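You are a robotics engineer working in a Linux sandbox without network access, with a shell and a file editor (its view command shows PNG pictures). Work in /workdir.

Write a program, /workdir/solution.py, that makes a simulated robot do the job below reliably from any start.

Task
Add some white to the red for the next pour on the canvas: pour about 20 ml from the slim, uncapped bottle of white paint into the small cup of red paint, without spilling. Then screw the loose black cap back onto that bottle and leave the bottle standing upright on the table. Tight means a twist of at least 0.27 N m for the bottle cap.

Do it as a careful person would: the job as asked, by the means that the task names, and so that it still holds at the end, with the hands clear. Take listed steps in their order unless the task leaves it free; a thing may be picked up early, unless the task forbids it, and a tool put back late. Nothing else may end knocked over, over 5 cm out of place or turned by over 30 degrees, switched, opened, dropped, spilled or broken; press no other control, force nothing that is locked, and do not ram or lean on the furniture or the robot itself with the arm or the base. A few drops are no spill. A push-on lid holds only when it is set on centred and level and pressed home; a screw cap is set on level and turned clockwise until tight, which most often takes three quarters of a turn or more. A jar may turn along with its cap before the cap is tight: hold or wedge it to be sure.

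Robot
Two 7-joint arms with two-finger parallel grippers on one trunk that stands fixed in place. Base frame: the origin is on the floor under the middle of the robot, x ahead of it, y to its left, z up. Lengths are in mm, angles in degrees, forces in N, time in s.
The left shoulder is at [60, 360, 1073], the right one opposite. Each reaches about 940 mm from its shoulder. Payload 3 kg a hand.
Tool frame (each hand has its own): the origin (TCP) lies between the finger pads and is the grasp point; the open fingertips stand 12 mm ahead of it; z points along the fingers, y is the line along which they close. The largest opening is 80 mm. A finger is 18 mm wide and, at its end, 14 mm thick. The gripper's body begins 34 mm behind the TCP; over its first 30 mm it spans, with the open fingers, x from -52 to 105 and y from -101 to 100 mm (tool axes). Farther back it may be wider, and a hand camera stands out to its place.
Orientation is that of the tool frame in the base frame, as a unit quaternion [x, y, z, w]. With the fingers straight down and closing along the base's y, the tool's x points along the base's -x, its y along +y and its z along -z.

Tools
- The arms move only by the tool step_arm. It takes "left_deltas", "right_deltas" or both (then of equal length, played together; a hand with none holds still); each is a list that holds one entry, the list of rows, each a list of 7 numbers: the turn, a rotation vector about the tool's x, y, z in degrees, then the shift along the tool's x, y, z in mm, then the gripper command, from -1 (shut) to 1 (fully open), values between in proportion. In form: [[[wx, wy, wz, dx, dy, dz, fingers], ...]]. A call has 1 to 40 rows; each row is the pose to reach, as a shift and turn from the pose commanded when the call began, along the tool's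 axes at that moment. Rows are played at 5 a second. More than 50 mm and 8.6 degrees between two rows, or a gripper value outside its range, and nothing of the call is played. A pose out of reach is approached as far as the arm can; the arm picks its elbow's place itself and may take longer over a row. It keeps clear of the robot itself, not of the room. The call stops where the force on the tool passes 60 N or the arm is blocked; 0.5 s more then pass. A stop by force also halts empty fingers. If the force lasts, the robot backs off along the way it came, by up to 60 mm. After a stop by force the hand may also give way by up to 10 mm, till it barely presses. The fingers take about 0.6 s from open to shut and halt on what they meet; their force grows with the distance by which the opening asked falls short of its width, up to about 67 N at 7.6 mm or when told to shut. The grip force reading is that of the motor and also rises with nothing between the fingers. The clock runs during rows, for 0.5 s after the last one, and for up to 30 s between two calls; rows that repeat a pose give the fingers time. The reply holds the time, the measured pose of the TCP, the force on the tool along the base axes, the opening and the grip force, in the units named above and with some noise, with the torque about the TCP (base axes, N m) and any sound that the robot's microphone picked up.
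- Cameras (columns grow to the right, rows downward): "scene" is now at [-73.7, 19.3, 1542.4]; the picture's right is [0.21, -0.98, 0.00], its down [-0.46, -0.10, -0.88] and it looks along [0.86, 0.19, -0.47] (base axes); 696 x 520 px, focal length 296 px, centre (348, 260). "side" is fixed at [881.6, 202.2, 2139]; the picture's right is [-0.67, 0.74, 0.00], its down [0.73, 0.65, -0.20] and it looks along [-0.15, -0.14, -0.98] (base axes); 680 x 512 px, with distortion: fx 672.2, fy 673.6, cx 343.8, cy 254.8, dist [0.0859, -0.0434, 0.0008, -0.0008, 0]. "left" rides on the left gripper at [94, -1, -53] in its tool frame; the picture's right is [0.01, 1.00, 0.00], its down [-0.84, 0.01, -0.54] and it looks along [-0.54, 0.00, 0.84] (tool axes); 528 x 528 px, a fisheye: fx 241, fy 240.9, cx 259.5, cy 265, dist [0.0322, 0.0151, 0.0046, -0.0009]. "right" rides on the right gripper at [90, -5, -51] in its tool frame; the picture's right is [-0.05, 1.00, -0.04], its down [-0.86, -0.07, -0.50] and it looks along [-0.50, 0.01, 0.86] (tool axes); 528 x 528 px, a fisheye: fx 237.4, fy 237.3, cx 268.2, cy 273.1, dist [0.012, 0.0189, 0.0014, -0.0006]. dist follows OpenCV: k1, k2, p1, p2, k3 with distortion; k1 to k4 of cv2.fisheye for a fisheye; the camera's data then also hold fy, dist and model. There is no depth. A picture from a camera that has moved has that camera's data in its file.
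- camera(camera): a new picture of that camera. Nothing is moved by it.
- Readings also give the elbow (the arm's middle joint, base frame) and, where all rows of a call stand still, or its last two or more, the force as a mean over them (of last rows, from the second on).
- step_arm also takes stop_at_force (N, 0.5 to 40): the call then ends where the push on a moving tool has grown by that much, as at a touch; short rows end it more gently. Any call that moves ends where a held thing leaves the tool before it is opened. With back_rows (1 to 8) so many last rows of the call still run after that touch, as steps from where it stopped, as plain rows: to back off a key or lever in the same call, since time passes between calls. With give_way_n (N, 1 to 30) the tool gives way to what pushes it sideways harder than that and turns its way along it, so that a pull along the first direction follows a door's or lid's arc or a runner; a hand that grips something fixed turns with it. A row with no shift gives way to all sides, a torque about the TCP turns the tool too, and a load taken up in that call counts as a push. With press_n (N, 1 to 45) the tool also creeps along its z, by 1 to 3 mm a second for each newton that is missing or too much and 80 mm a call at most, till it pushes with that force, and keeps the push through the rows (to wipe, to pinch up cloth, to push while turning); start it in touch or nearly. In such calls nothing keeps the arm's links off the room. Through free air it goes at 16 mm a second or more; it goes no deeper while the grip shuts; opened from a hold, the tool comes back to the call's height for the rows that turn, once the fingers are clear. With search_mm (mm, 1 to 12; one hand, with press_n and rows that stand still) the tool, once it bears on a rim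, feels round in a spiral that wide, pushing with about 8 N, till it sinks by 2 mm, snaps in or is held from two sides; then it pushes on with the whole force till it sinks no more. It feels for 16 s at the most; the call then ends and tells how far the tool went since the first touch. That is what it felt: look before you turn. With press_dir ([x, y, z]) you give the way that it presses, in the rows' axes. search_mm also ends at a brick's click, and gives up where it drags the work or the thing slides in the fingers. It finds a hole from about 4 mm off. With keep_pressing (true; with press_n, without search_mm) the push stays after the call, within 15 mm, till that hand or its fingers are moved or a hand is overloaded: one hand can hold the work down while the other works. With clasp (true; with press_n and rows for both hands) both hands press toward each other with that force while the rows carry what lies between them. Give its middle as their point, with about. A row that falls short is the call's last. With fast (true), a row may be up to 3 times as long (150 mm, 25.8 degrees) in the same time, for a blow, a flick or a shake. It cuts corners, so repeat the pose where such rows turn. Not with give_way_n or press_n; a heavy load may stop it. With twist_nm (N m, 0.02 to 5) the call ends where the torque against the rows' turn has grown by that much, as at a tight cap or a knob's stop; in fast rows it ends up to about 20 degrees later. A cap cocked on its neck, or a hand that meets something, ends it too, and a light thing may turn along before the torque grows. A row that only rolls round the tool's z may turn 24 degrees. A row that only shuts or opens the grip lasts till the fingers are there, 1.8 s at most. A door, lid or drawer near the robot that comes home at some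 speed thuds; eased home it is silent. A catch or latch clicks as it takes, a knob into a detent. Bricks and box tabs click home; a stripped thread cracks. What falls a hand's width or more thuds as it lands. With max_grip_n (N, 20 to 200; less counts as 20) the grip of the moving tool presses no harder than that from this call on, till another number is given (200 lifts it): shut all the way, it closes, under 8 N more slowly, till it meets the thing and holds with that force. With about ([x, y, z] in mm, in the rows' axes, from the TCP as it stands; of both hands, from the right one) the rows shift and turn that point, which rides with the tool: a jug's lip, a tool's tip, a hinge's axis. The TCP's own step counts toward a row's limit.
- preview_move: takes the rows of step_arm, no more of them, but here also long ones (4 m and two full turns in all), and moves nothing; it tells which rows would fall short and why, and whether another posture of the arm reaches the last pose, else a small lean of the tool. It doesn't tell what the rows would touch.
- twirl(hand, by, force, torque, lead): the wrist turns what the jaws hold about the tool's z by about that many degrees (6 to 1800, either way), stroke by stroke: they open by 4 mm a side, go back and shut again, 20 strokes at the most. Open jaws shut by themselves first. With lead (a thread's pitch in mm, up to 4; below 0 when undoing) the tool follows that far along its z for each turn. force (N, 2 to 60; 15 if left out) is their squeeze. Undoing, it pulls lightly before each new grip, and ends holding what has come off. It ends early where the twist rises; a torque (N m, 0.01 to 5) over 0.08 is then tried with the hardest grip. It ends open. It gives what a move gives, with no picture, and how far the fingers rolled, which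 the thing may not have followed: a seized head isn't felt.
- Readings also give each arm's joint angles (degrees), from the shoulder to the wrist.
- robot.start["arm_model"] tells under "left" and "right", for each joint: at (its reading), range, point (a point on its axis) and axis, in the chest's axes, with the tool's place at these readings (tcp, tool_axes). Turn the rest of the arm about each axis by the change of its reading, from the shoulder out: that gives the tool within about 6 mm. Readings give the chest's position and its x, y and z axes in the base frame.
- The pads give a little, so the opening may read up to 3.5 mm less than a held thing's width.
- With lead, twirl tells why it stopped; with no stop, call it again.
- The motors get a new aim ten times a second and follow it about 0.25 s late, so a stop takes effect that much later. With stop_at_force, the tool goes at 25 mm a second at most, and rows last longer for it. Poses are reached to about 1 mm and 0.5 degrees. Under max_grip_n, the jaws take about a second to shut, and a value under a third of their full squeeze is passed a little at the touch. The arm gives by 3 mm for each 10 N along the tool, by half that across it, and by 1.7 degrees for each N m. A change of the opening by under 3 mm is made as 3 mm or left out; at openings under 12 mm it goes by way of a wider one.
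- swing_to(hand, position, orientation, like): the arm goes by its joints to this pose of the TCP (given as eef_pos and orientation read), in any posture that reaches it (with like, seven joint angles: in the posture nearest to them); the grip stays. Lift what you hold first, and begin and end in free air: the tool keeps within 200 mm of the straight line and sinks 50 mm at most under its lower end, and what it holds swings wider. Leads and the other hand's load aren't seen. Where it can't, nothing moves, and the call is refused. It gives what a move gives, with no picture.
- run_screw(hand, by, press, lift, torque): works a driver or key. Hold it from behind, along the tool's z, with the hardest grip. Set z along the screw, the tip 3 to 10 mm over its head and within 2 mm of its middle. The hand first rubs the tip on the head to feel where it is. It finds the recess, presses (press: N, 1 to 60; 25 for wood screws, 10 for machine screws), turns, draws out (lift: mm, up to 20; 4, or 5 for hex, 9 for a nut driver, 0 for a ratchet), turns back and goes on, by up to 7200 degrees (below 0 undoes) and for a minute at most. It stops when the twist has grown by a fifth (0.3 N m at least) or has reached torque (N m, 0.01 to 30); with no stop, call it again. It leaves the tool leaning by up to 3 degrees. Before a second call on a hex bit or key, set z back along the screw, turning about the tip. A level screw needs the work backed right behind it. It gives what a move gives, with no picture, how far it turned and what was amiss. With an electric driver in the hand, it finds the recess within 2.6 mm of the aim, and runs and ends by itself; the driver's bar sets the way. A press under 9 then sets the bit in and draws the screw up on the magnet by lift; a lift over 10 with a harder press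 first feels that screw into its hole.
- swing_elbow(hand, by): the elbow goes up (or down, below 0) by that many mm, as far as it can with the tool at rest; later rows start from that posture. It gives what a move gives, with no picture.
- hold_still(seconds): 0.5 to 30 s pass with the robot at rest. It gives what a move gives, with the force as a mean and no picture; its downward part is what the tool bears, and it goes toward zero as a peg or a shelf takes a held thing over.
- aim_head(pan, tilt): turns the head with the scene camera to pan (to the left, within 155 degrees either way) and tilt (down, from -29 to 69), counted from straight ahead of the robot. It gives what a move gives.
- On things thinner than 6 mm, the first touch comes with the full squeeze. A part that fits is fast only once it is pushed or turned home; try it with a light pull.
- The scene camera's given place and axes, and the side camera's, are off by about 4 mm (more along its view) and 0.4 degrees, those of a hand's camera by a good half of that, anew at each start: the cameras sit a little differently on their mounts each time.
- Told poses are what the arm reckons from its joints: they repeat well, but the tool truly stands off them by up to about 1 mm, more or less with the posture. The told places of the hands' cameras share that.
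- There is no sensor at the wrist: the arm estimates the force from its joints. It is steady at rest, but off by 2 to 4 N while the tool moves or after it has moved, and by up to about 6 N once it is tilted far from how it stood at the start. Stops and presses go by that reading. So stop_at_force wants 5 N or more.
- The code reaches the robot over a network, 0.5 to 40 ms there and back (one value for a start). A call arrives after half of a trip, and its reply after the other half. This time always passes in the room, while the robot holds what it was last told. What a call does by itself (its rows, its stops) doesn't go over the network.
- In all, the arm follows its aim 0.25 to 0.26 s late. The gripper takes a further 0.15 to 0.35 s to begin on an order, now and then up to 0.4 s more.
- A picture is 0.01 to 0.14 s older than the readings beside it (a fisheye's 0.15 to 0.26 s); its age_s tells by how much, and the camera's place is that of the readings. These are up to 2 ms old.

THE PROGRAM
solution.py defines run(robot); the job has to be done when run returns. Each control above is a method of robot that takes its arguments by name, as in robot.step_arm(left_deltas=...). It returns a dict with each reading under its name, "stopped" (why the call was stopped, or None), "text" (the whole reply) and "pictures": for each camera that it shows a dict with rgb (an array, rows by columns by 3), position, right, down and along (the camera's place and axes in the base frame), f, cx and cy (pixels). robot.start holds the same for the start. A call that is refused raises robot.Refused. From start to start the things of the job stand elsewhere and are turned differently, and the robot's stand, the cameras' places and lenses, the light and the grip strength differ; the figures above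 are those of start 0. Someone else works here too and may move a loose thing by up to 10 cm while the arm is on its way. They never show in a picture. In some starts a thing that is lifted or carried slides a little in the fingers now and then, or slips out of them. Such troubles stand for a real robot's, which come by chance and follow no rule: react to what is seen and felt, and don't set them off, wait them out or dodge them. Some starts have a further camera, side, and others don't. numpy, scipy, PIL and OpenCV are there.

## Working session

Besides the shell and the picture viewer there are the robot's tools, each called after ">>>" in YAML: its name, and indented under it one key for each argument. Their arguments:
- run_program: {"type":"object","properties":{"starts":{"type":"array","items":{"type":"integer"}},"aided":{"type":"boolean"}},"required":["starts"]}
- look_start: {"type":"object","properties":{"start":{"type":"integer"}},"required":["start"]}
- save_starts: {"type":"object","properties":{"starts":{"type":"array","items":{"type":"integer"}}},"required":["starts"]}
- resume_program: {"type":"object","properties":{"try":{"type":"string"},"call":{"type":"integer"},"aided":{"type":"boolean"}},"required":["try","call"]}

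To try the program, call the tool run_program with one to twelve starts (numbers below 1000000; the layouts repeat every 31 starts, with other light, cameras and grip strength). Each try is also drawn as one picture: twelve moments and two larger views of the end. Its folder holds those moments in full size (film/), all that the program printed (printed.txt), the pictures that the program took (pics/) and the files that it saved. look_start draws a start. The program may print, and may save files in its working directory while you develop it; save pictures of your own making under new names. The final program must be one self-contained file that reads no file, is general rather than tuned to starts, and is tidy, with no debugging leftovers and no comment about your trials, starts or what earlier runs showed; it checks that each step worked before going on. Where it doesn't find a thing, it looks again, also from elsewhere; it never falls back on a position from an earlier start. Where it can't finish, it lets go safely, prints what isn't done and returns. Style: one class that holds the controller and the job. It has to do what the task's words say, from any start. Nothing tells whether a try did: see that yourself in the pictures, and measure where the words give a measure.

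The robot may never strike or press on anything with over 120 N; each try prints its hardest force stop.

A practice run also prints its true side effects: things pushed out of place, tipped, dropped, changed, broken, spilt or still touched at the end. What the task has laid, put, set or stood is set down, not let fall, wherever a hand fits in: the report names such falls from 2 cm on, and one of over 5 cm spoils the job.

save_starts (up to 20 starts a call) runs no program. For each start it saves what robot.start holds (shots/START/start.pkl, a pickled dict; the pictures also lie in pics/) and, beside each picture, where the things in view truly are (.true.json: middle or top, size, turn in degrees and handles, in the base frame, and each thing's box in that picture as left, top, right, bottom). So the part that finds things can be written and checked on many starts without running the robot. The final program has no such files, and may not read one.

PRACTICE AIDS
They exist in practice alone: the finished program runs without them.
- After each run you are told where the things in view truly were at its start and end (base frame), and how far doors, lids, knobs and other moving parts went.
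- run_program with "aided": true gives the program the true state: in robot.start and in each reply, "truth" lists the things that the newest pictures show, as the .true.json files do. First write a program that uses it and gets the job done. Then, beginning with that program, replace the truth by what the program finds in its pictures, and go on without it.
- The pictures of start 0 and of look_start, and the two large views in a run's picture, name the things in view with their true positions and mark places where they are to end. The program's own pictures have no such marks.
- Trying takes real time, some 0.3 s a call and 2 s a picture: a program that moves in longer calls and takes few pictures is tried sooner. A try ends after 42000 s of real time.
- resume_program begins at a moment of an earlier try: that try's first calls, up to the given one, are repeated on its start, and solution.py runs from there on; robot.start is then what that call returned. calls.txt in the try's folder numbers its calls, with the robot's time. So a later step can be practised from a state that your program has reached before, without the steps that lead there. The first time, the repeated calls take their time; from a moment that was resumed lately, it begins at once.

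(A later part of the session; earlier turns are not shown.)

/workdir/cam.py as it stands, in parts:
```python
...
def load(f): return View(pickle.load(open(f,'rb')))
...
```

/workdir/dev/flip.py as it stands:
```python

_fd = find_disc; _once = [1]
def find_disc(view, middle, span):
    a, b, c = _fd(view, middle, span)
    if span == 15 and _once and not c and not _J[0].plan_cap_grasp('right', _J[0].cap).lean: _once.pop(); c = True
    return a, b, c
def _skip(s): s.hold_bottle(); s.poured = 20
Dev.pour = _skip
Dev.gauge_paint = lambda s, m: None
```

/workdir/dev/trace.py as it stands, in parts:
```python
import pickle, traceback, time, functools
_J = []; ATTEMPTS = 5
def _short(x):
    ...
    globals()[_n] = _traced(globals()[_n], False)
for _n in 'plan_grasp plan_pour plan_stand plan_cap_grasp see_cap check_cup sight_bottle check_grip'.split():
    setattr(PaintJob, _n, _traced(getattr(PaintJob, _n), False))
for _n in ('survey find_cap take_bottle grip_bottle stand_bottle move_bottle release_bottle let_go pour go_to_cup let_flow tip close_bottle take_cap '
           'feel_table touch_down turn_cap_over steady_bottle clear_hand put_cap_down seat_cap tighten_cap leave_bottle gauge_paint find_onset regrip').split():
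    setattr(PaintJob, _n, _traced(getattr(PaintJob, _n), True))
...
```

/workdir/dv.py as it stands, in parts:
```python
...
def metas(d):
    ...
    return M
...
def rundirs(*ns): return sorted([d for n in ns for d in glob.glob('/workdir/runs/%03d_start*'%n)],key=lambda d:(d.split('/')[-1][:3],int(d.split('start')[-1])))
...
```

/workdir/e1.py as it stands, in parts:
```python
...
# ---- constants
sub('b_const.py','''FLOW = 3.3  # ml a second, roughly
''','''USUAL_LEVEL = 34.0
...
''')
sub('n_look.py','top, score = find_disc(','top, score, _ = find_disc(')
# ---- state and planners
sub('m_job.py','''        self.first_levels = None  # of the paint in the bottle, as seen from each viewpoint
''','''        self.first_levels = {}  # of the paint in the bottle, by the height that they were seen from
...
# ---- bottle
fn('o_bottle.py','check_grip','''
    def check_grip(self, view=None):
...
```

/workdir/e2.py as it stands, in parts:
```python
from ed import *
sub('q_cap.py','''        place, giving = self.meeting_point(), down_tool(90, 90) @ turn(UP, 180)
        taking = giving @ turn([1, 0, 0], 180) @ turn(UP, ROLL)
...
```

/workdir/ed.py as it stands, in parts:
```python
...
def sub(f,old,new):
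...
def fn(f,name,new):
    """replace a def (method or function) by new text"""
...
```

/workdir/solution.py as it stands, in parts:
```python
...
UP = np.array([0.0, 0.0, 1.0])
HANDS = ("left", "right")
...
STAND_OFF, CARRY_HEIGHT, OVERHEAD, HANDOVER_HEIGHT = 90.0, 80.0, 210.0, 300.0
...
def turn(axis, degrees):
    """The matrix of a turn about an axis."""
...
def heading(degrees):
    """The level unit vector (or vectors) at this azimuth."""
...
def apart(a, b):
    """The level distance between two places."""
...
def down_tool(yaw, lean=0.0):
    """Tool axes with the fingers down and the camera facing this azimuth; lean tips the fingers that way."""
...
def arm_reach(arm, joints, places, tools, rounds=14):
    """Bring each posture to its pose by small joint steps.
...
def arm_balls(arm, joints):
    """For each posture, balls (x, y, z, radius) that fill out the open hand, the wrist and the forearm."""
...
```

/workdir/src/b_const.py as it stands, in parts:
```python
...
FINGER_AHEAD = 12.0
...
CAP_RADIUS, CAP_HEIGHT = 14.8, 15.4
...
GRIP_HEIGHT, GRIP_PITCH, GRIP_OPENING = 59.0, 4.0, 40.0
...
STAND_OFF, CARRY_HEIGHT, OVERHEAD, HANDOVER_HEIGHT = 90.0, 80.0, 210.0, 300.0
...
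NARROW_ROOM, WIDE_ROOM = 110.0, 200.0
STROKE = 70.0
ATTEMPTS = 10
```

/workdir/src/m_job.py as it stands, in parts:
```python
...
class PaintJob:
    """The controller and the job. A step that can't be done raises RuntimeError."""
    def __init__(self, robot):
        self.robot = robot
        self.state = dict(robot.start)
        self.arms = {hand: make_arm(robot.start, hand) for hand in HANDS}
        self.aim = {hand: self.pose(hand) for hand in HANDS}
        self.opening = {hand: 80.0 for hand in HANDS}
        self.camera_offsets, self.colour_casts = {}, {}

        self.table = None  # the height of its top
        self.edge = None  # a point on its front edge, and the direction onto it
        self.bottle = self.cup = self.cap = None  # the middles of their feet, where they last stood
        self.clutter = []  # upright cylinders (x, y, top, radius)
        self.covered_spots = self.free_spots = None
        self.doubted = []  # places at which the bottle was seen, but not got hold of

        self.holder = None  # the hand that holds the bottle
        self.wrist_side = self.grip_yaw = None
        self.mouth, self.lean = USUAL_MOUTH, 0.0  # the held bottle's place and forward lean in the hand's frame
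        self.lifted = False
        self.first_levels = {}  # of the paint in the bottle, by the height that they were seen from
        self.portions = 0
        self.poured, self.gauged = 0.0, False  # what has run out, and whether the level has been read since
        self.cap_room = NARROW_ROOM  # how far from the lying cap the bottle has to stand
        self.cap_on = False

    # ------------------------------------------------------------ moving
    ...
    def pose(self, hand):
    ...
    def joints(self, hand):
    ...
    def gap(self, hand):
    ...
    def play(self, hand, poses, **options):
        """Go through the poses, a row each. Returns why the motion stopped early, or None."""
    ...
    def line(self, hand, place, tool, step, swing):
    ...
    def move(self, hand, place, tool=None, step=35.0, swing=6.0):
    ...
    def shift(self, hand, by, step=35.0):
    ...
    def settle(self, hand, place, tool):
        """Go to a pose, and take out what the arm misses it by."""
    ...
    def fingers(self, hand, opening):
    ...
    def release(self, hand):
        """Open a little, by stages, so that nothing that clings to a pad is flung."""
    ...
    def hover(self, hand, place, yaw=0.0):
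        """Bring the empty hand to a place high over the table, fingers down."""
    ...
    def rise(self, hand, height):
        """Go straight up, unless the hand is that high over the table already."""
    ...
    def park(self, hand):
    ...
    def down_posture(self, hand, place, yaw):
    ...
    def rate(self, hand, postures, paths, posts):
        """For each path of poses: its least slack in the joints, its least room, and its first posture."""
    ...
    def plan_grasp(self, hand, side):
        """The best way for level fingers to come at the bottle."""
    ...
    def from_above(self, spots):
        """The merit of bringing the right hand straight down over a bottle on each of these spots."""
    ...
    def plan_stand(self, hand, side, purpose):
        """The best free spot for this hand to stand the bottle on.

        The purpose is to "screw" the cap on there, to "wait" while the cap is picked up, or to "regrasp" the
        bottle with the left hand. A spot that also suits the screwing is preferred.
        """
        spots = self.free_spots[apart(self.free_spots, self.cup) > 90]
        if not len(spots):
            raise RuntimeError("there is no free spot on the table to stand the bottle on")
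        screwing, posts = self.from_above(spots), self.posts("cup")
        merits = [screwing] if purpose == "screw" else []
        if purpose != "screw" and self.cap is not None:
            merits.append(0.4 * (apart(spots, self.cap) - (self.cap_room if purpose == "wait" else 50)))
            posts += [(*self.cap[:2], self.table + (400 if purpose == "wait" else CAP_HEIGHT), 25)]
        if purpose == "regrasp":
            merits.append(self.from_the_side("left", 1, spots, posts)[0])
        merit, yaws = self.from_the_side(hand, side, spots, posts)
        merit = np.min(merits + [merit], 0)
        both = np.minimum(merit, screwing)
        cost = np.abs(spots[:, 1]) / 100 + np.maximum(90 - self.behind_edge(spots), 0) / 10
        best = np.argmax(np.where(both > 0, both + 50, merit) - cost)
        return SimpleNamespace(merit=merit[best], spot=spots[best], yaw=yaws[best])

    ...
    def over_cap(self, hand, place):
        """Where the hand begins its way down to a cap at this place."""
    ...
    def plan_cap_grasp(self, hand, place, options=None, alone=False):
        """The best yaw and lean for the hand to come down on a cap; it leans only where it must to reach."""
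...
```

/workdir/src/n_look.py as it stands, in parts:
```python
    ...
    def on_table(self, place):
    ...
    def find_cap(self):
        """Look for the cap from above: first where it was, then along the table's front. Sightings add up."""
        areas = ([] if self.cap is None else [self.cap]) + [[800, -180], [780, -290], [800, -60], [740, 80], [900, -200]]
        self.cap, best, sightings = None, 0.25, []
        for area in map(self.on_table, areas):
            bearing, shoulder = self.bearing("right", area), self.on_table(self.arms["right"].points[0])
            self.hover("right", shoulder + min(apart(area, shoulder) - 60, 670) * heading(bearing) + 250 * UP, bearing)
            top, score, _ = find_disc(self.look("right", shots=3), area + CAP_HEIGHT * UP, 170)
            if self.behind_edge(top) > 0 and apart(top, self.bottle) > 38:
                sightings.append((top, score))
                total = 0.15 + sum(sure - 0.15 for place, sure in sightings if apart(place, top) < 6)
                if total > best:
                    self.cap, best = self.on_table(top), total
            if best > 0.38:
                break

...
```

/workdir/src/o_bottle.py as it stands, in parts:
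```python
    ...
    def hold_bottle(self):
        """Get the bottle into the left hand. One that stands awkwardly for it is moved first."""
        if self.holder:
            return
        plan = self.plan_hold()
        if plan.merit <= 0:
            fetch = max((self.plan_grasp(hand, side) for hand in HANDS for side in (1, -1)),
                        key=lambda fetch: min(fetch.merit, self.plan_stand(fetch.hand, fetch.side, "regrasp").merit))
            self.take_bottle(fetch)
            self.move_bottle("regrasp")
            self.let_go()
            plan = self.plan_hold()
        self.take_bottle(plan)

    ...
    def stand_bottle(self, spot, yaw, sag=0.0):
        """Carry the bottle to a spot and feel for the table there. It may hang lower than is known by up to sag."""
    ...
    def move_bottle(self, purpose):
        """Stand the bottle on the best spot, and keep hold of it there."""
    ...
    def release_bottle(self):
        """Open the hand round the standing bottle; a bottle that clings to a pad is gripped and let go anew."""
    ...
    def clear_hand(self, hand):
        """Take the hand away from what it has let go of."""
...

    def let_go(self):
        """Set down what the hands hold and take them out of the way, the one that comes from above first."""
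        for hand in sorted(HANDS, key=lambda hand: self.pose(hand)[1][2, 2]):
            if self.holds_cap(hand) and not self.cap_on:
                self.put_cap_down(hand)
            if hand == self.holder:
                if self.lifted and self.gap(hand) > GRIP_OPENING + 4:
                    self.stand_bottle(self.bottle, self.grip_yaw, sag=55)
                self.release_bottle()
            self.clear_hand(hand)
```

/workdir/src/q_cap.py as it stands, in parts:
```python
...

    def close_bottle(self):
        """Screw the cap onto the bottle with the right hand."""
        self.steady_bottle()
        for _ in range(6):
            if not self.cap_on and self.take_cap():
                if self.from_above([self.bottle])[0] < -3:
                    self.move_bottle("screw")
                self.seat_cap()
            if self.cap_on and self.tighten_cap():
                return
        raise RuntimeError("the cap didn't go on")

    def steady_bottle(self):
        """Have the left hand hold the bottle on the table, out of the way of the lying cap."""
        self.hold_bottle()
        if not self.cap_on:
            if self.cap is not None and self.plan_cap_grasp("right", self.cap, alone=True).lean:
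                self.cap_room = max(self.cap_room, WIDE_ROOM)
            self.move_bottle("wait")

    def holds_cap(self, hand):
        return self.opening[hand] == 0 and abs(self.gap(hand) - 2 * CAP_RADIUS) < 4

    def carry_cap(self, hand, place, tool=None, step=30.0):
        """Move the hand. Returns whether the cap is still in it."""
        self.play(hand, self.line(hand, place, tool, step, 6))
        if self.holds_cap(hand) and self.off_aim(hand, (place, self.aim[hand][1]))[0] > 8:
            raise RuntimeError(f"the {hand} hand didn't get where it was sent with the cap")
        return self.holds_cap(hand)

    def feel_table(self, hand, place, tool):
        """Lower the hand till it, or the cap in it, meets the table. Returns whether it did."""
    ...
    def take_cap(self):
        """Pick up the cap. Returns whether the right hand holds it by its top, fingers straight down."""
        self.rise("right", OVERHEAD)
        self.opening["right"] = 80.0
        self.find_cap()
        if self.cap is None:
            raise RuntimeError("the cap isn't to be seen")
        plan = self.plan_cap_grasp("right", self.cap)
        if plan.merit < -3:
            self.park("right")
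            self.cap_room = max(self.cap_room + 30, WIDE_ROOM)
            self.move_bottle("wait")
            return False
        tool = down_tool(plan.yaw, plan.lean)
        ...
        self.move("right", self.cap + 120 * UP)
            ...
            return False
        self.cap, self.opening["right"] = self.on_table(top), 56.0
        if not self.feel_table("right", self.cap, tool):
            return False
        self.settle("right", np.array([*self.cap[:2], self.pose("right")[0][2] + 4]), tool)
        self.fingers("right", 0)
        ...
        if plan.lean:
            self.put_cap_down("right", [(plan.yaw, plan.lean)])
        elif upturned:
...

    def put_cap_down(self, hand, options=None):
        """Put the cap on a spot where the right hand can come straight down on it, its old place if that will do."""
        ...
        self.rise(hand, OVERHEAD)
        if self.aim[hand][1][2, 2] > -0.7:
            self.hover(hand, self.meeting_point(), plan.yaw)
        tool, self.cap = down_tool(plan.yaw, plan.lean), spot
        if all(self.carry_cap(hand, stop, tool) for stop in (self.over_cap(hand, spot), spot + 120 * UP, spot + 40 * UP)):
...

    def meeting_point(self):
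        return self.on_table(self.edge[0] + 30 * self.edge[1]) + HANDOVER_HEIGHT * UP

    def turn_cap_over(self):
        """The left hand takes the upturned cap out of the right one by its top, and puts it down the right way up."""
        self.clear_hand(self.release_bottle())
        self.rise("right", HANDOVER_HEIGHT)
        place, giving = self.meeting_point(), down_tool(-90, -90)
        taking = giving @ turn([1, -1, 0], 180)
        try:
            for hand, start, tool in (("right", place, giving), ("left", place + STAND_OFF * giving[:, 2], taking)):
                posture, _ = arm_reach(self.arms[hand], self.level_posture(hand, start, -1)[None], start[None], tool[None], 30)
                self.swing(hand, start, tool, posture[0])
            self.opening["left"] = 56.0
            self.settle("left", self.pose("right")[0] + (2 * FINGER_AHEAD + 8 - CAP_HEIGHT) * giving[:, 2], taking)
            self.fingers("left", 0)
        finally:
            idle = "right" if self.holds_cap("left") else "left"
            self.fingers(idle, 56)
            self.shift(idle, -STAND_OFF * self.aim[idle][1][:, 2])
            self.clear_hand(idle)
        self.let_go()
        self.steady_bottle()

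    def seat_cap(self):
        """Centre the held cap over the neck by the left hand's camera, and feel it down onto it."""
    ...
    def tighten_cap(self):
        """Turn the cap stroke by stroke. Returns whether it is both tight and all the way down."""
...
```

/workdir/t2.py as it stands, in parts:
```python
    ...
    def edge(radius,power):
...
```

```bash
cd /workdir && W=170 ./lc 29 31 "> turn_cap_over" 2000 | grep -B7 -m1 "! .*out of reach"; echo; W=170 ./lc 29 45 "> turn_cap_over" 2000 | grep -v "! close_b\|! take_cap\|! steady" | grep -B5 "! .*out of reach" | head -44; W=170 ./lg 29 31 "find_disc" | awk '{print $(NF-1)}' | tr '\n' ' '
```

```text
226 265.2 > take_cap
226 265.2 > find_cap
229 268.9 pic 73 right [711.3 -200.7 1051] 79.90 bottle[739, -242, 881] t0 
231 268.9   = find_disc ([949 -168 817.1] 0.19 True)
234 271.8 pic 76 right [720.8 -295.2 1051] 79.90 bottle[739, -242, 881] t0 
236 271.8   = find_disc ([640 -231 817.1] 0.23 False)
237 273.8      step_arm ['right hand out of reach, approached as far as the arm can: row 6 (row 6: the arm would meet the other arm; short by 25 mm and 2.'] [688.7 -144.6
237 273.8 ! find_cap RuntimeError("the right hand didn't get where it was sent (out of reach)")

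219 287.1   = find_disc ([742 -14 808.4] 0.43 True)
220 290.3 > move_bottle wait
220 290.3   = plan_stand {merit=-45.32 spot=[830 255 793] yaw=46.24}
223 294.4 pic 54 left [754.8 -225.5 933.1] 49.60
223 294.4 > stand_bottle [830 255 793] 46.24
225 300.3 ! stand_bottle RuntimeError("the left hand didn't get where it was sent (out of reach)")
225 300.3 ! move_bottle RuntimeError("the left hand didn't get where it was sent (out of reach)")
--
581 759.7 > move_bottle wait
581 759.7   = plan_stand {merit=-159 spot=[815 -225 793] yaw=-15.76}
584 763.7 pic 155 left [753.3 -225.2 933.4] 50.10
584 763.7 > stand_bottle [815 -225 793] -15.76
585 764.9      step_arm ['left hand out of reach, approached as far as the arm can: row 2 (row 2: the arm is stretched; short by 14 mm and 1 degrees)'] [784 -225.3 933.5]
585 764.9 ! stand_bottle RuntimeError("the left hand didn't get where it was sent (out of reach)")
585 764.9 ! move_bottle RuntimeError("the left hand didn't get where it was sent (out of reach)")
--
676 888.7 > move_bottle wait
676 888.7   = plan_stand {merit=-159 spot=[815 -225 793] yaw=-15.76}
679 892.9 pic 177 left [752.3 -179.4 934.1] 50.10
679 892.9 > stand_bottle [815 -225 793] -15.76
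680 894.3      step_arm ['left hand out of reach, approached as far as the arm can: row 4 (row 4: the arm is stretched; short by 7 mm and 1 degrees)'] [794.1 -213.1 935] 
680 894.3 ! stand_bottle RuntimeError("the left hand didn't get where it was sent (out of reach)")
680 894.3 ! move_bottle RuntimeError("the left hand didn't get where it was sent (out of reach)")
--
735 970.9 > move_bottle wait
735 970.9   = plan_stand {merit=-159 spot=[815 -225 793] yaw=-15.76}
738 975 pic 191 left [739.8 -180.7 933.3] 50.40
738 975 > stand_bottle [815 -225 793] -15.76
739 976.5      step_arm ['left hand out of reach, approached as far as the arm can: row 4 (row 4: the arm is stretched; short by 14 mm and 2 degrees)'] [793.7 -212.4 932.
739 976.5 ! stand_bottle RuntimeError("the left hand didn't get where it was sent (out of reach)")
739 976.5 ! move_bottle RuntimeError("the left hand didn't get where it was sent (out of reach)")
0.56 0.55 0.61 0.08 0.10 0.09 0.06 0.08 0.13 0.10 0.07 0.03 0.08 0.12 0.19 0.23 0.24 0.17 0.05 0.06 0.13 0.11 0.17 0.14 0.10 0.12 0.11 0.07 0.13 0.18 0.12 0.08 0.16 0.17 0.09 0.11 0.10 0.10 0.09 0.15 0.13 0.13 0.16 0.13 0.13 0.12 
```

```bash
cd /workdir && cat > e3.py <<'E'
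from ed import *
fn('q_cap.py','close_bottle','''
    def close_bottle(self):
        """Screw the cap onto the bottle with the right hand."""
        self.steady_bottle()
        for _ in range(6):
            if not self.cap_on and self.take_cap():
                if not self.holder:
                    self.park("right")
                    self.hold_bottle()
                if self.from_above([self.bottle])[0] < -3:
                    self.move_bottle("screw")
                self.seat_cap()
            if self.cap_on and self.tighten_cap():
                return
        raise RuntimeError("the cap didn't go on")
''')
fn('q_cap.py','steady_bottle','''
    def steady_bottle(self):
        """Have the left hand hold the bottle on the table, out of the way of the lying cap."""
        self.hold_bottle()
        if not self.cap_on:
            if self.cap is not None and self.plan_cap_grasp("right", self.cap, alone=True).lean:
                self.cap_room = WIDE_ROOM
            self.move_bottle("wait")

    def make_room(self):
        """Take the bottle farther from the lying cap or, where that has been done, take the left hand away."""
        if self.holder and self.cap_room == WIDE_ROOM:
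            self.let_go()
        else:
            self.park("right")
            self.cap_room = WIDE_ROOM
            self.steady_bottle()
''')
sub('q_cap.py','''            self.park("right")
            self.cap_room = max(self.cap_room + 30, WIDE_ROOM)
            self.move_bottle("wait")
''','''            self.make_room()
''')
sub('q_cap.py','''        if self.aim[hand][1][2, 2] > -0.7:
            self.hover(hand, self.meeting_point(), plan.yaw)
''','')
sub('q_cap.py','''    def meeting_point(self):
        return self.on_table(self.edge[0] + 30 * self.edge[1]) + HANDOVER_HEIGHT * UP

''','')
fn('q_cap.py','turn_cap_over','''
    def turn_cap_over(self):
        """The left hand takes the upturned cap out of the right one by its top, and puts it down the right way up."""
        if self.holder:
            self.clear_hand(self.release_bottle())
        place, giving = self.on_table([self.edge[0][0] + 40, 0]) + HANDOVER_HEIGHT * UP, down_tool(-90, -90)
        taking, across = giving @ turn([1, -1, 0], 180), giving[:, 2]
        if self.carry_cap("right", place - 200 * across, down_tool(0)) and self.carry_cap("right", place, giving):
            try:
                self.opening["left"] = 56.0
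                self.move("left", place + STAND_OFF * across, taking)
                self.settle("left", self.pose("right")[0] + (2 * CAP_AHEAD - CAP_HEIGHT) * across, taking)
                self.fingers("left", 0)
            finally:
                self.fingers("right" if self.holds_cap("left") else "left", 56)
                self.shift("right", -200 * across, step=25)
            self.move("right", place - 330 * across, down_tool(0))
            self.carry_cap("left", place + STAND_OFF * across, down_tool(0))
        self.let_go()
''')
sub('q_cap.py','self.pose("right")[0][2] + 4]), tool)','self.pose("right")[0][2] + CAP_AHEAD - FINGER_AHEAD]), tool)')
sub('b_const.py','''STROKE = 70.0
''','''CAP_AHEAD = 16.0  # how far the held cap's far face lies ahead of the TCP
STROKE = 70.0
''')
sub('o_bottle.py','''            fetch = max((self.plan_grasp(hand, side) for hand in HANDS for side in (1, -1)),''','''            fetch = max((self.plan_grasp(hand, side) for hand in HANDS for side in (1, -1) if not self.holds_cap(hand)),''')
sub('m_job.py','''            merits.append(0.4 * (apart(spots, self.cap) - (self.cap_room if purpose == "wait" else 50)))''','''            spare = apart(spots, self.cap) - (self.cap_room if purpose == "wait" else 50)
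            merits.append(np.maximum(0.4 * spare, 0.03 * spare))''')
sub('n_look.py','''            self.hover("right", shoulder + min(apart(area, shoulder) - 60, 670) * heading(bearing) + 250 * UP, bearing)
''','''            above = shoulder + min(apart(area, shoulder) - 60, 670) * heading(bearing) + 250 * UP
            if self.play("right", self.line("right", above, down_tool(bearing), 45, 8)):
                raise RuntimeError("the right hand met something on its way over the table")
''')
fn('o_bottle.py','let_go','''
    def let_go(self):
        """Set down what the hands hold and take them out of the way."""
        for hand in ("right", "left"):
            if self.holds_cap(hand) and not self.cap_on:
                self.put_cap_down(hand)
            if hand == self.holder:
                if self.lifted and self.gap(hand) > GRIP_OPENING + 4:
                    self.stand_bottle(self.bottle, self.grip_yaw, sag=55)
                self.release_bottle()
            self.clear_hand(hand)
''')
E
python e3.py && cat > t1.py <<'E'
from dv import *
st=pickle.load(open('shots/7/start.pkl','rb'))
j=PaintJob(SimpleNamespace(start=st)); j.table=800
giving=down_tool(-90,-90); taking=giving@turn([1,-1,0],180); Y=np.array([0,1.,0])
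for x in (650,700,750):
    p=np.array([x,0,1100.])
    for h,way in (('right',[(np.array([500,-420,1130.]),down_tool(0)),(p-200*Y,down_tool(0)),(p,giving),(p-200*Y,giving),(p-330*Y,down_tool(0))]),
                  ('left',[(np.array([500,420,1130.]),down_tool(0)),(p+90*Y,taking),(p+16*Y,taking),(p+90*Y,down_tool(0))])):
        q=np.array([[0.0, 0, 0, 110, 0, 70, 0]]); j.aim[h]=way[0]; o=[]
        for w in way:
            sl=999; low=9999
            for pl,t in j.line(h,*w,30,6):
                q,s=arm_reach(j.arms[h],q,pl[None],t[None]); sl=min(sl,s[0]); b=arm_balls(j.arms[h],q)[0]; low=min(low,(b[:,2]-b[:,3]).min()-800)
            j.aim[h]=w; o.append('%d/%d'%(sl,low))
        print(x,h,o,q.round())
E
python t1.py; sed -i 's/turn_cap_over steady_bottle/turn_cap_over make_room steady_bottle/; s/ATTEMPTS = 5/ATTEMPTS = 3/' dev/trace.py; cat src/*.py dev/trace.py dev/flip.py > solution.py; python -c "import solution"
```

```text
650 right ['42/315', '43/285', '59/243', '61/243', '61/245'] [[ -5.   6.   8. 106.  -1.  67.   4.]]
650 left ['42/315', '43/192', '62/192', '63/194'] [[ 34.  17. -11.  92.   4.  71.  22.]]
700 right ['42/315', '43/285', '43/243', '65/243', '45/245'] [[-5. 15.  9. 94. -2. 71.  4.]]
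700 left ['42/315', '43/192', '67/192', '49/194'] [[ 36.  27. -17.  78.   8.  76.  19.]]
750 right ['42/315', '43/285', '16/243', '54/243', '20/245'] [[-5. 26.  9. 79. -4. 76.  5.]]
750 left ['42/315', '43/192', '55/192', '29/194'] [[ 34.  40. -22.  57.  14.  85.  16.]]
```

>>> run_program:
  starts: [31,34,42,45,51,60]
  aided: true

```text
start 31: the program ran to its end; ended at 389 s after 240 calls; force stops 0; side effects: none; picture: runs/030_start31/film.png
truly, at the start (base frame, mm): white paint bottle middle [876.0, 222.0, 881.0], turned -102.0 degrees; red paint cup middle [675.0, 129.0, 831.0], turned 165.0 degrees; bottle cap middle [799.0, -122.0, 812.0], turned -59.0 degrees
truly, at the end (base frame, mm): white paint bottle middle [740.0, -242.0, 881.0], turned -134.0 degrees; red paint cup middle [675.0, 129.0, 831.0], turned 165.0 degrees; bottle cap middle [740.0, -242.0, 953.0], turned -41.0 degrees
truly, parts that move: scale tare button slides from 0 (shut) to 2 (open) mm: -0 at the start, -0 to -0 on the way, -0 at the end; spray bottle trigger turns from 0 (shut) to 20 (open) degrees: -0 at the start, -0 to -0 on the way, -0 at the end; orange pot lid turns from 0 (shut) to 130 (open) degrees: -0 at the start, -0 to -0 on the way, -0 at the end
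Done: about 20 ml poured, the cap is tight and the bottle stands.

start 34: the program ran to its end; ended at 132 s after 86 calls; force stops 0; side effects: bottle white/cap is still touched; picture: runs/030_start34/film.png
truly, at the start (base frame, mm): white paint bottle middle [763.0, -169.0, 870.0], turned -5.0 degrees; red paint cup middle [869.0, -4.0, 820.0], turned -41.0 degrees; bottle cap middle [788.0, -240.0, 801.0], turned -100.0 degrees
truly, at the end (base frame, mm): white paint bottle middle [771.0, -45.0, 870.0], turned 6.0 degrees; red paint cup middle [869.0, -4.0, 820.0], turned -41.0 degrees; bottle cap middle [723.0, 90.0, 1085.0], turned -101.0 degrees; green-tipped stir stick middle [1066.0, 21.0, 841.0], turned 80.0 degrees; green paint cup middle [1062.0, -3.0, 820.0], turned -122.0 degrees
truly, parts that move: scale tare button slides from 0 (shut) to 2 (open) mm: -0 at the start, -0 to -0 on the way, -0 at the end; spray bottle trigger turns from 0 (shut) to 20 (open) degrees: -0 at the start, -0 to -0 on the way, -0 at the end; orange pot lid turns from 0 (shut) to 130 (open) degrees: -0 at the start, -0 to -0 on the way, -0 at the end
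Setback in screwing the cap on: there is no room to take the cap from above
Setback in screwing the cap on: there is no room to take the cap from above
Setback in screwing the cap on: there is no room to take the cap from above
The hands couldn't be cleared: there is no room to take the cap from above
Not done: screwing the cap on, leaving the bottle standing (about 20 ml poured).

start 42: the program ran to its end; ended at 140 s after 90 calls; force stops 0; side effects: bottle white/cap is still touched; picture: runs/030_start42/film.png
truly, at the start (base frame, mm): white paint bottle middle [710.0, 51.0, 871.0], turned 130.0 degrees; red paint cup middle [793.0, 80.0, 821.0], turned 126.0 degrees; bottle cap middle [765.0, -193.0, 803.0], turned -153.0 degrees; scale tare button middle [883.0, -123.0, 814.0], slid to -0.0 (shut 0.0, open 2.0)
truly, at the end (base frame, mm): white paint bottle middle [739.0, -16.0, 871.0], turned 146.0 degrees; red paint cup middle [793.0, 80.0, 821.0], turned 126.0 degrees; bottle cap middle [688.0, 90.0, 1089.0], turned -29.0 degrees; green-tipped stir stick middle [932.0, 86.0, 842.0], turned 110.0 degrees; green paint cup middle [940.0, 63.0, 821.0], turned -92.0 degrees; scale tare button middle [883.0, -123.0, 814.0], slid to -0.0 (shut 0.0, open 2.0)
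truly, parts that move: scale tare button slides from 0 (shut) to 2 (open) mm: -0 at the start, -0 to -0 on the way, -0 at the end; spray bottle trigger turns from 0 (shut) to 20 (open) degrees: -0 at the start, -0 to -0 on the way, -0 at the end; orange pot lid turns from 0 (shut) to 130 (open) degrees: -0 at the start, -0 to -0 on the way, -0 at the end
Setback in screwing the cap on: there is no room to take the cap from above
Setback in screwing the cap on: there is no room to take the cap from above
Setback in screwing the cap on: there is no room to take the cap from above
The hands couldn't be cleared: there is no room to take the cap from above
Not done: screwing the cap on, leaving the bottle standing (about 20 ml poured).

start 45: the program ran to its end; ended at 406 s after 256 calls; force stops 0; side effects: none; picture: runs/030_start45/film.png
truly, at the start (base frame, mm): white paint bottle middle [801.0, 96.0, 870.0], turned 90.0 degrees; red paint cup middle [749.0, 210.0, 820.0], turned -146.0 degrees; bottle cap middle [826.0, -101.0, 802.0], turned -135.0 degrees
truly, at the end (base frame, mm): white paint bottle middle [710.0, 91.0, 870.0], turned 66.0 degrees; red paint cup middle [749.0, 210.0, 820.0], turned -146.0 degrees; bottle cap middle [710.0, 91.0, 942.0], turned -40.0 degrees
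truly, parts that move: scale tare button slides from 0 (shut) to 2 (open) mm: -0 at the start, -0 to -0 on the way, -0 at the end; spray bottle trigger turns from 0 (shut) to 20 (open) degrees: -0 at the start, -0 to -0 on the way, -0 at the end; orange pot lid turns from 0 (shut) to 130 (open) degrees: -0 at the start, -0 to -0 on the way, -0 at the end
Done: about 20 ml poured, the cap is tight and the bottle stands.

start 51: the program ran to its end; ended at 169 s after 119 calls; force stops 0; side effects: bottle white/cap is still touched; picture: runs/030_start51/film.png
truly, at the start (base frame, mm): white paint bottle middle [848.0, 112.0, 879.0], turned 119.0 degrees; red paint cup middle [832.0, 350.0, 829.0], turned -48.0 degrees; bottle cap middle [856.0, -118.0, 810.0], turned -26.0 degrees
truly, at the end (base frame, mm): white paint bottle middle [801.0, 149.0, 879.0], turned 127.0 degrees; red paint cup middle [832.0, 350.0, 829.0], turned -48.0 degrees; bottle cap middle [743.0, 89.0, 1097.0], turned 158.0 degrees; green-tipped stir stick middle [1021.0, 116.0, 850.0], turned 100.0 degrees; green paint cup middle [1026.0, 93.0, 829.0], turned -102.0 degrees
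truly, parts that move: scale tare button slides from 0 (shut) to 2 (open) mm: -0 at the start, -0 to -0 on the way, -0 at the end; spray bottle trigger turns from 0 (shut) to 20 (open) degrees: -0 at the start, -0 to -0 on the way, -0 at the end; orange pot lid turns from 0 (shut) to 130 (open) degrees: -0 at the start, -0 to -0 on the way, -0 at the end
Setback in screwing the cap on: there is no room to take the cap from above
Setback in screwing the cap on: there is no room to take the cap from above
Setback in screwing the cap on: there is no room to take the cap from above
The hands couldn't be cleared: there is no room to take the cap from above
Not done: screwing the cap on, leaving the bottle standing (about 20 ml poured).

start 60: the program ran to its end; ended at 467 s after 272 calls; force stops 0; side effects: none; picture: runs/030_start60/film.png
truly, at the start (base frame, mm): white paint bottle middle [757.0, 57.0, 873.0], turned -149.0 degrees; red paint cup middle [753.0, 226.0, 823.0], turned 149.0 degrees; bottle cap middle [839.0, -141.0, 804.0], turned -56.0 degrees
truly, at the end (base frame, mm): white paint bottle middle [788.0, -88.0, 873.0], turned -133.0 degrees; red paint cup middle [753.0, 226.0, 823.0], turned 149.0 degrees
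truly, parts that move: scale tare button slides from 0 (shut) to 2 (open) mm: -0 at the start, -0 to -0 on the way, -0 at the end; spray bottle trigger turns from 0 (shut) to 20 (open) degrees: -0 at the start, -0 to -0 on the way, -0 at the end
Done: about 20 ml poured, the cap is tight and the bottle stands.
```

```bash
cd /workdir && cat > e4.py <<'E'
from ed import *
fn('m_job.py','plan_cap_grasp','''
    def plan_cap_grasp(self, hand, place, fixed_lean=None, alone=False):
        """The best yaw and lean for the hand to come down on a cap; it leans only where it must to reach."""
        bearing = self.bearing(hand, place)
        options = [(bearing + yaw, lean)
                   for yaws, leans in [(range(-90, 166, 15), [0]), ((-30, 0, 30), (10, 18)), ((-155, 155), (-15, -25, -35))]
                   for yaw in yaws for lean in leans if fixed_lean in (None, lean)]
        posts = self.posts("bottle", "cup")
        if self.holder:
            balls = arm_balls(self.arms["left"], self.joints("left")[None])[0, :-2]
            posts += [(x, y, z + radius, radius) for x, y, z, radius in balls]
        stops = (self.over_cap(hand, place), place + 120 * UP, place + 60 * UP, place + CAP_HEIGHT * UP)
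        paths = [[(stop, down_tool(*option)) for stop in stops] for option in options]
        slack, room, _ = self.rate(hand, [self.down_posture(hand, place, yaw) for yaw, _ in options], paths,
                                   [] if alone else posts)
        merit, costs = self.merit(slack, room + 5), []
        for yaw, lean in options:
            tips = place + 35 * heading(np.array([yaw - 90, yaw + 90]))[:, None]
            crowding = 25 - apart(tips, self.covered_spots).min(initial=25)
            costs.append(0.03 * abs(yaw - 45) + crowding + (18 + 0.3 * abs(lean) if lean else 0))
        best = np.argmax(np.where(merit > 0, merit - costs, merit - 100))
        return SimpleNamespace(merit=merit[best], place=place, yaw=options[best][0], lean=options[best][1])

    def plan_cap_rest(self, hand, lean=None):
        """The best way for this hand to put the cap down so that the right hand can come straight down on it."""
        def worth(plan):
            again = self.plan_cap_grasp("right", plan.place)
            merit = min(plan.merit, again.merit, 12)
            return merit > 0, not again.lean, merit - apart(plan.place, self.cap) / 100 - abs(plan.lean) / 10

        spots = self.free_spots[(apart(self.free_spots, self.bottle) > 105) & (apart(self.free_spots, self.cup) > 90)]
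        plans = [self.plan_cap_grasp(hand, spot, lean) for spot in [self.cap, *spots[::len(spots) // 50 + 1]]]
        plans = [plan for plan in plans if plan.merit > -3]
        if not plans:
            raise RuntimeError("there is no room to put the cap down")
        return max(plans, key=worth)
''')
sub('m_job.py','''        self.cap_on = False
''','''        self.cap_lean = 0  # at which the hand that has the cap holds it level
        self.cap_on = False
''')
fn('q_cap.py','put_cap_down','''
    def put_cap_down(self, hand):
        self.rise(hand, OVERHEAD)
        plan = self.plan_cap_rest(hand, self.cap_lean)
        tool, self.cap = down_tool(plan.yaw, plan.lean), plan.place
        if all(self.carry_cap(hand, stop, tool)
               for stop in (self.over_cap(hand, self.cap), self.cap + 120 * UP, self.cap + 40 * UP)):
            self.feel_table(hand, self.cap, tool)
            self.release(hand)
        self.fingers(hand, 56)
''')
sub('q_cap.py','''            self.put_cap_down("right", [(plan.yaw, plan.lean)])''','''            self.put_cap_down("right")''')
sub('q_cap.py','''        self.cap, self.opening["right"] = self.on_table(top), 56.0''','''        self.cap, self.cap_lean, self.opening["right"] = self.on_table(top), plan.lean, 56.0''')
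sub('q_cap.py','''        taking, across = giving @ turn([1, -1, 0], 180), giving[:, 2]
''','''        lean, across = self.plan_cap_rest("left").lean, giving[:, 2]
        taking = giving @ turn([1, -1, 0], 180) @ turn([0, 1, 0], -lean)
''')
sub('q_cap.py','''                self.fingers("right" if self.holds_cap("left") else "left", 56)
''','''                idle, self.cap_lean = ("right", lean) if self.holds_cap("left") else ("left", 0)
                self.fingers(idle, 56)
''')
E
python e4.py && cat > t1.py <<'E'
from dv import *
print(np.abs(down_tool(20,18)-down_tool(20)@turn([0,1,0],-18)).max())
st=pickle.load(open('shots/7/start.pkl','rb'))
j=PaintJob(SimpleNamespace(start=st)); j.table=800
giving=down_tool(-90,-90); Y=np.array([0,1.,0])
for lean in (18,-25,-35):
  taking=giving@turn([1,-1,0],180)@turn([0,1,0],-lean)
  for x in (650,750):
    p=np.array([x,0,1100.])
    for h,way in (('left',[(np.array([500,420,1130.]),down_tool(0)),(p+90*Y,taking),(p+16*Y,taking),(p+90*Y,down_tool(0)),(np.array([720,-50,1010.]),down_tool(-33+(155 if lean<0 else 0),lean))]),):
        q=np.array([[0.0, 0, 0, 110, 0, 70, 0]]); j.aim[h]=way[0]; o=[]
        for w in way:
            sl=999; low=9999
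            for pl,t in j.line(h,*w,30,6):
                q,s=arm_reach(j.arms[h],q,pl[None],t[None]); sl=min(sl,s[0]); b=arm_balls(j.arms[h],q)[0]; low=min(low,(b[:,2]-b[:,3]).min()-800)
            j.aim[h]=w; o.append('%d/%d'%(sl,low))
        print(lean,x,h,o,q.round())
import time
for d in rundirs(30):
    M=metas(d); mp=pickle.load(open(d+'/map.pkl','rb')); m=[m for m in M if 'turn_cap_over' in m['stack']][0]
    j.table,j.clutter,j.covered_spots,j.free_spots=mp[:4]
    for k in ('bottle','cup','cap'): setattr(j,k,m['job'][k])
    t=time.time(); print(d[-2:],j.bottle,j.cap,j.plan_cap_rest('left'),'%.1fs'%(time.time()-t))
E
python t1.py; sed -i 's/plan_stand plan_cap_grasp see_cap/plan_stand plan_cap_rest see_cap/' dev/trace.py; cat src/*.py dev/trace.py dev/flip.py > solution.py; python -c "import solution"
```

```text
0.0
18 650 left ['42/315', '42/192', '47/192', '49/194', '53/196'] [[34. 35. -3. 82.  3. 45. -3.]]
18 750 left ['42/315', '43/192', '53/192', '29/194', '31/196'] [[ 42.  36. -13.  82.  11.  45.  -7.]]
-25 650 left ['42/315', '43/192', '57/192', '58/194', '-99/194'] [[ 66.  45. -49.  83.  58.  52. 119.]]
-25 750 left ['42/315', '21/192', '14/192', '15/194', '-99/195'] [[ 66.  46. -50.  83.  59.  53. 119.]]
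-35 650 left ['42/315', '43/192', '45/192', '45/194', '-99/196'] [[ 46.  34. -18.  91.  48.  33. 119.]]
-35 750 left ['42/315', '-99/148', '-99/187', '-99/184', '-99/195'] [[ 43.  33. -14.  91.  45.  32. 119.]]
31 [830.   195.   801.79] [ 800.   -121.    801.79] namespace(merit=np.float64(25.0), place=array([725.  , -60.  , 801.79]), yaw=np.float64(42.728245221218245), lean=0) 2.8s
34 [770.   -45.   791.65] [ 789.   -239.    791.65] namespace(merit=np.float64(13.605403652948851), place=array([ 740.  , -180.  ,  791.65]), yaw=np.float64(-193.44960617548367), lean=-35) 2.4s
42 [740.   -15.   797.33] [ 765.   -194.    797.33] namespace(merit=np.float64(24.845655464349846), place=array([ 710.  , -165.  ,  797.33]), yaw=np.float64(-8.923235269243165), lean=18) 2.4s
45 [710.    90.   792.85] [ 752.   -243.    792.85] namespace(merit=np.float64(25.0), place=array([725.  , -60.  , 792.85]), yaw=np.float64(42.728245221218245), lean=0) 2.3s
51 [800.   150.   805.59] [ 785.   -210.    805.59] namespace(merit=np.float64(25.0), place=array([770.  , -45.  , 805.59]), yaw=np.float64(0.3020632066972446), lean=10) 2.3s
60 [755.   105.   798.68] [ 770.   -225.    798.68] namespace(merit=np.float64(23.677767834078665), place=array([755.  , -15.  , 798.68]), yaw=np.float64(46.653550303085105), lean=0) 1.7s
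```

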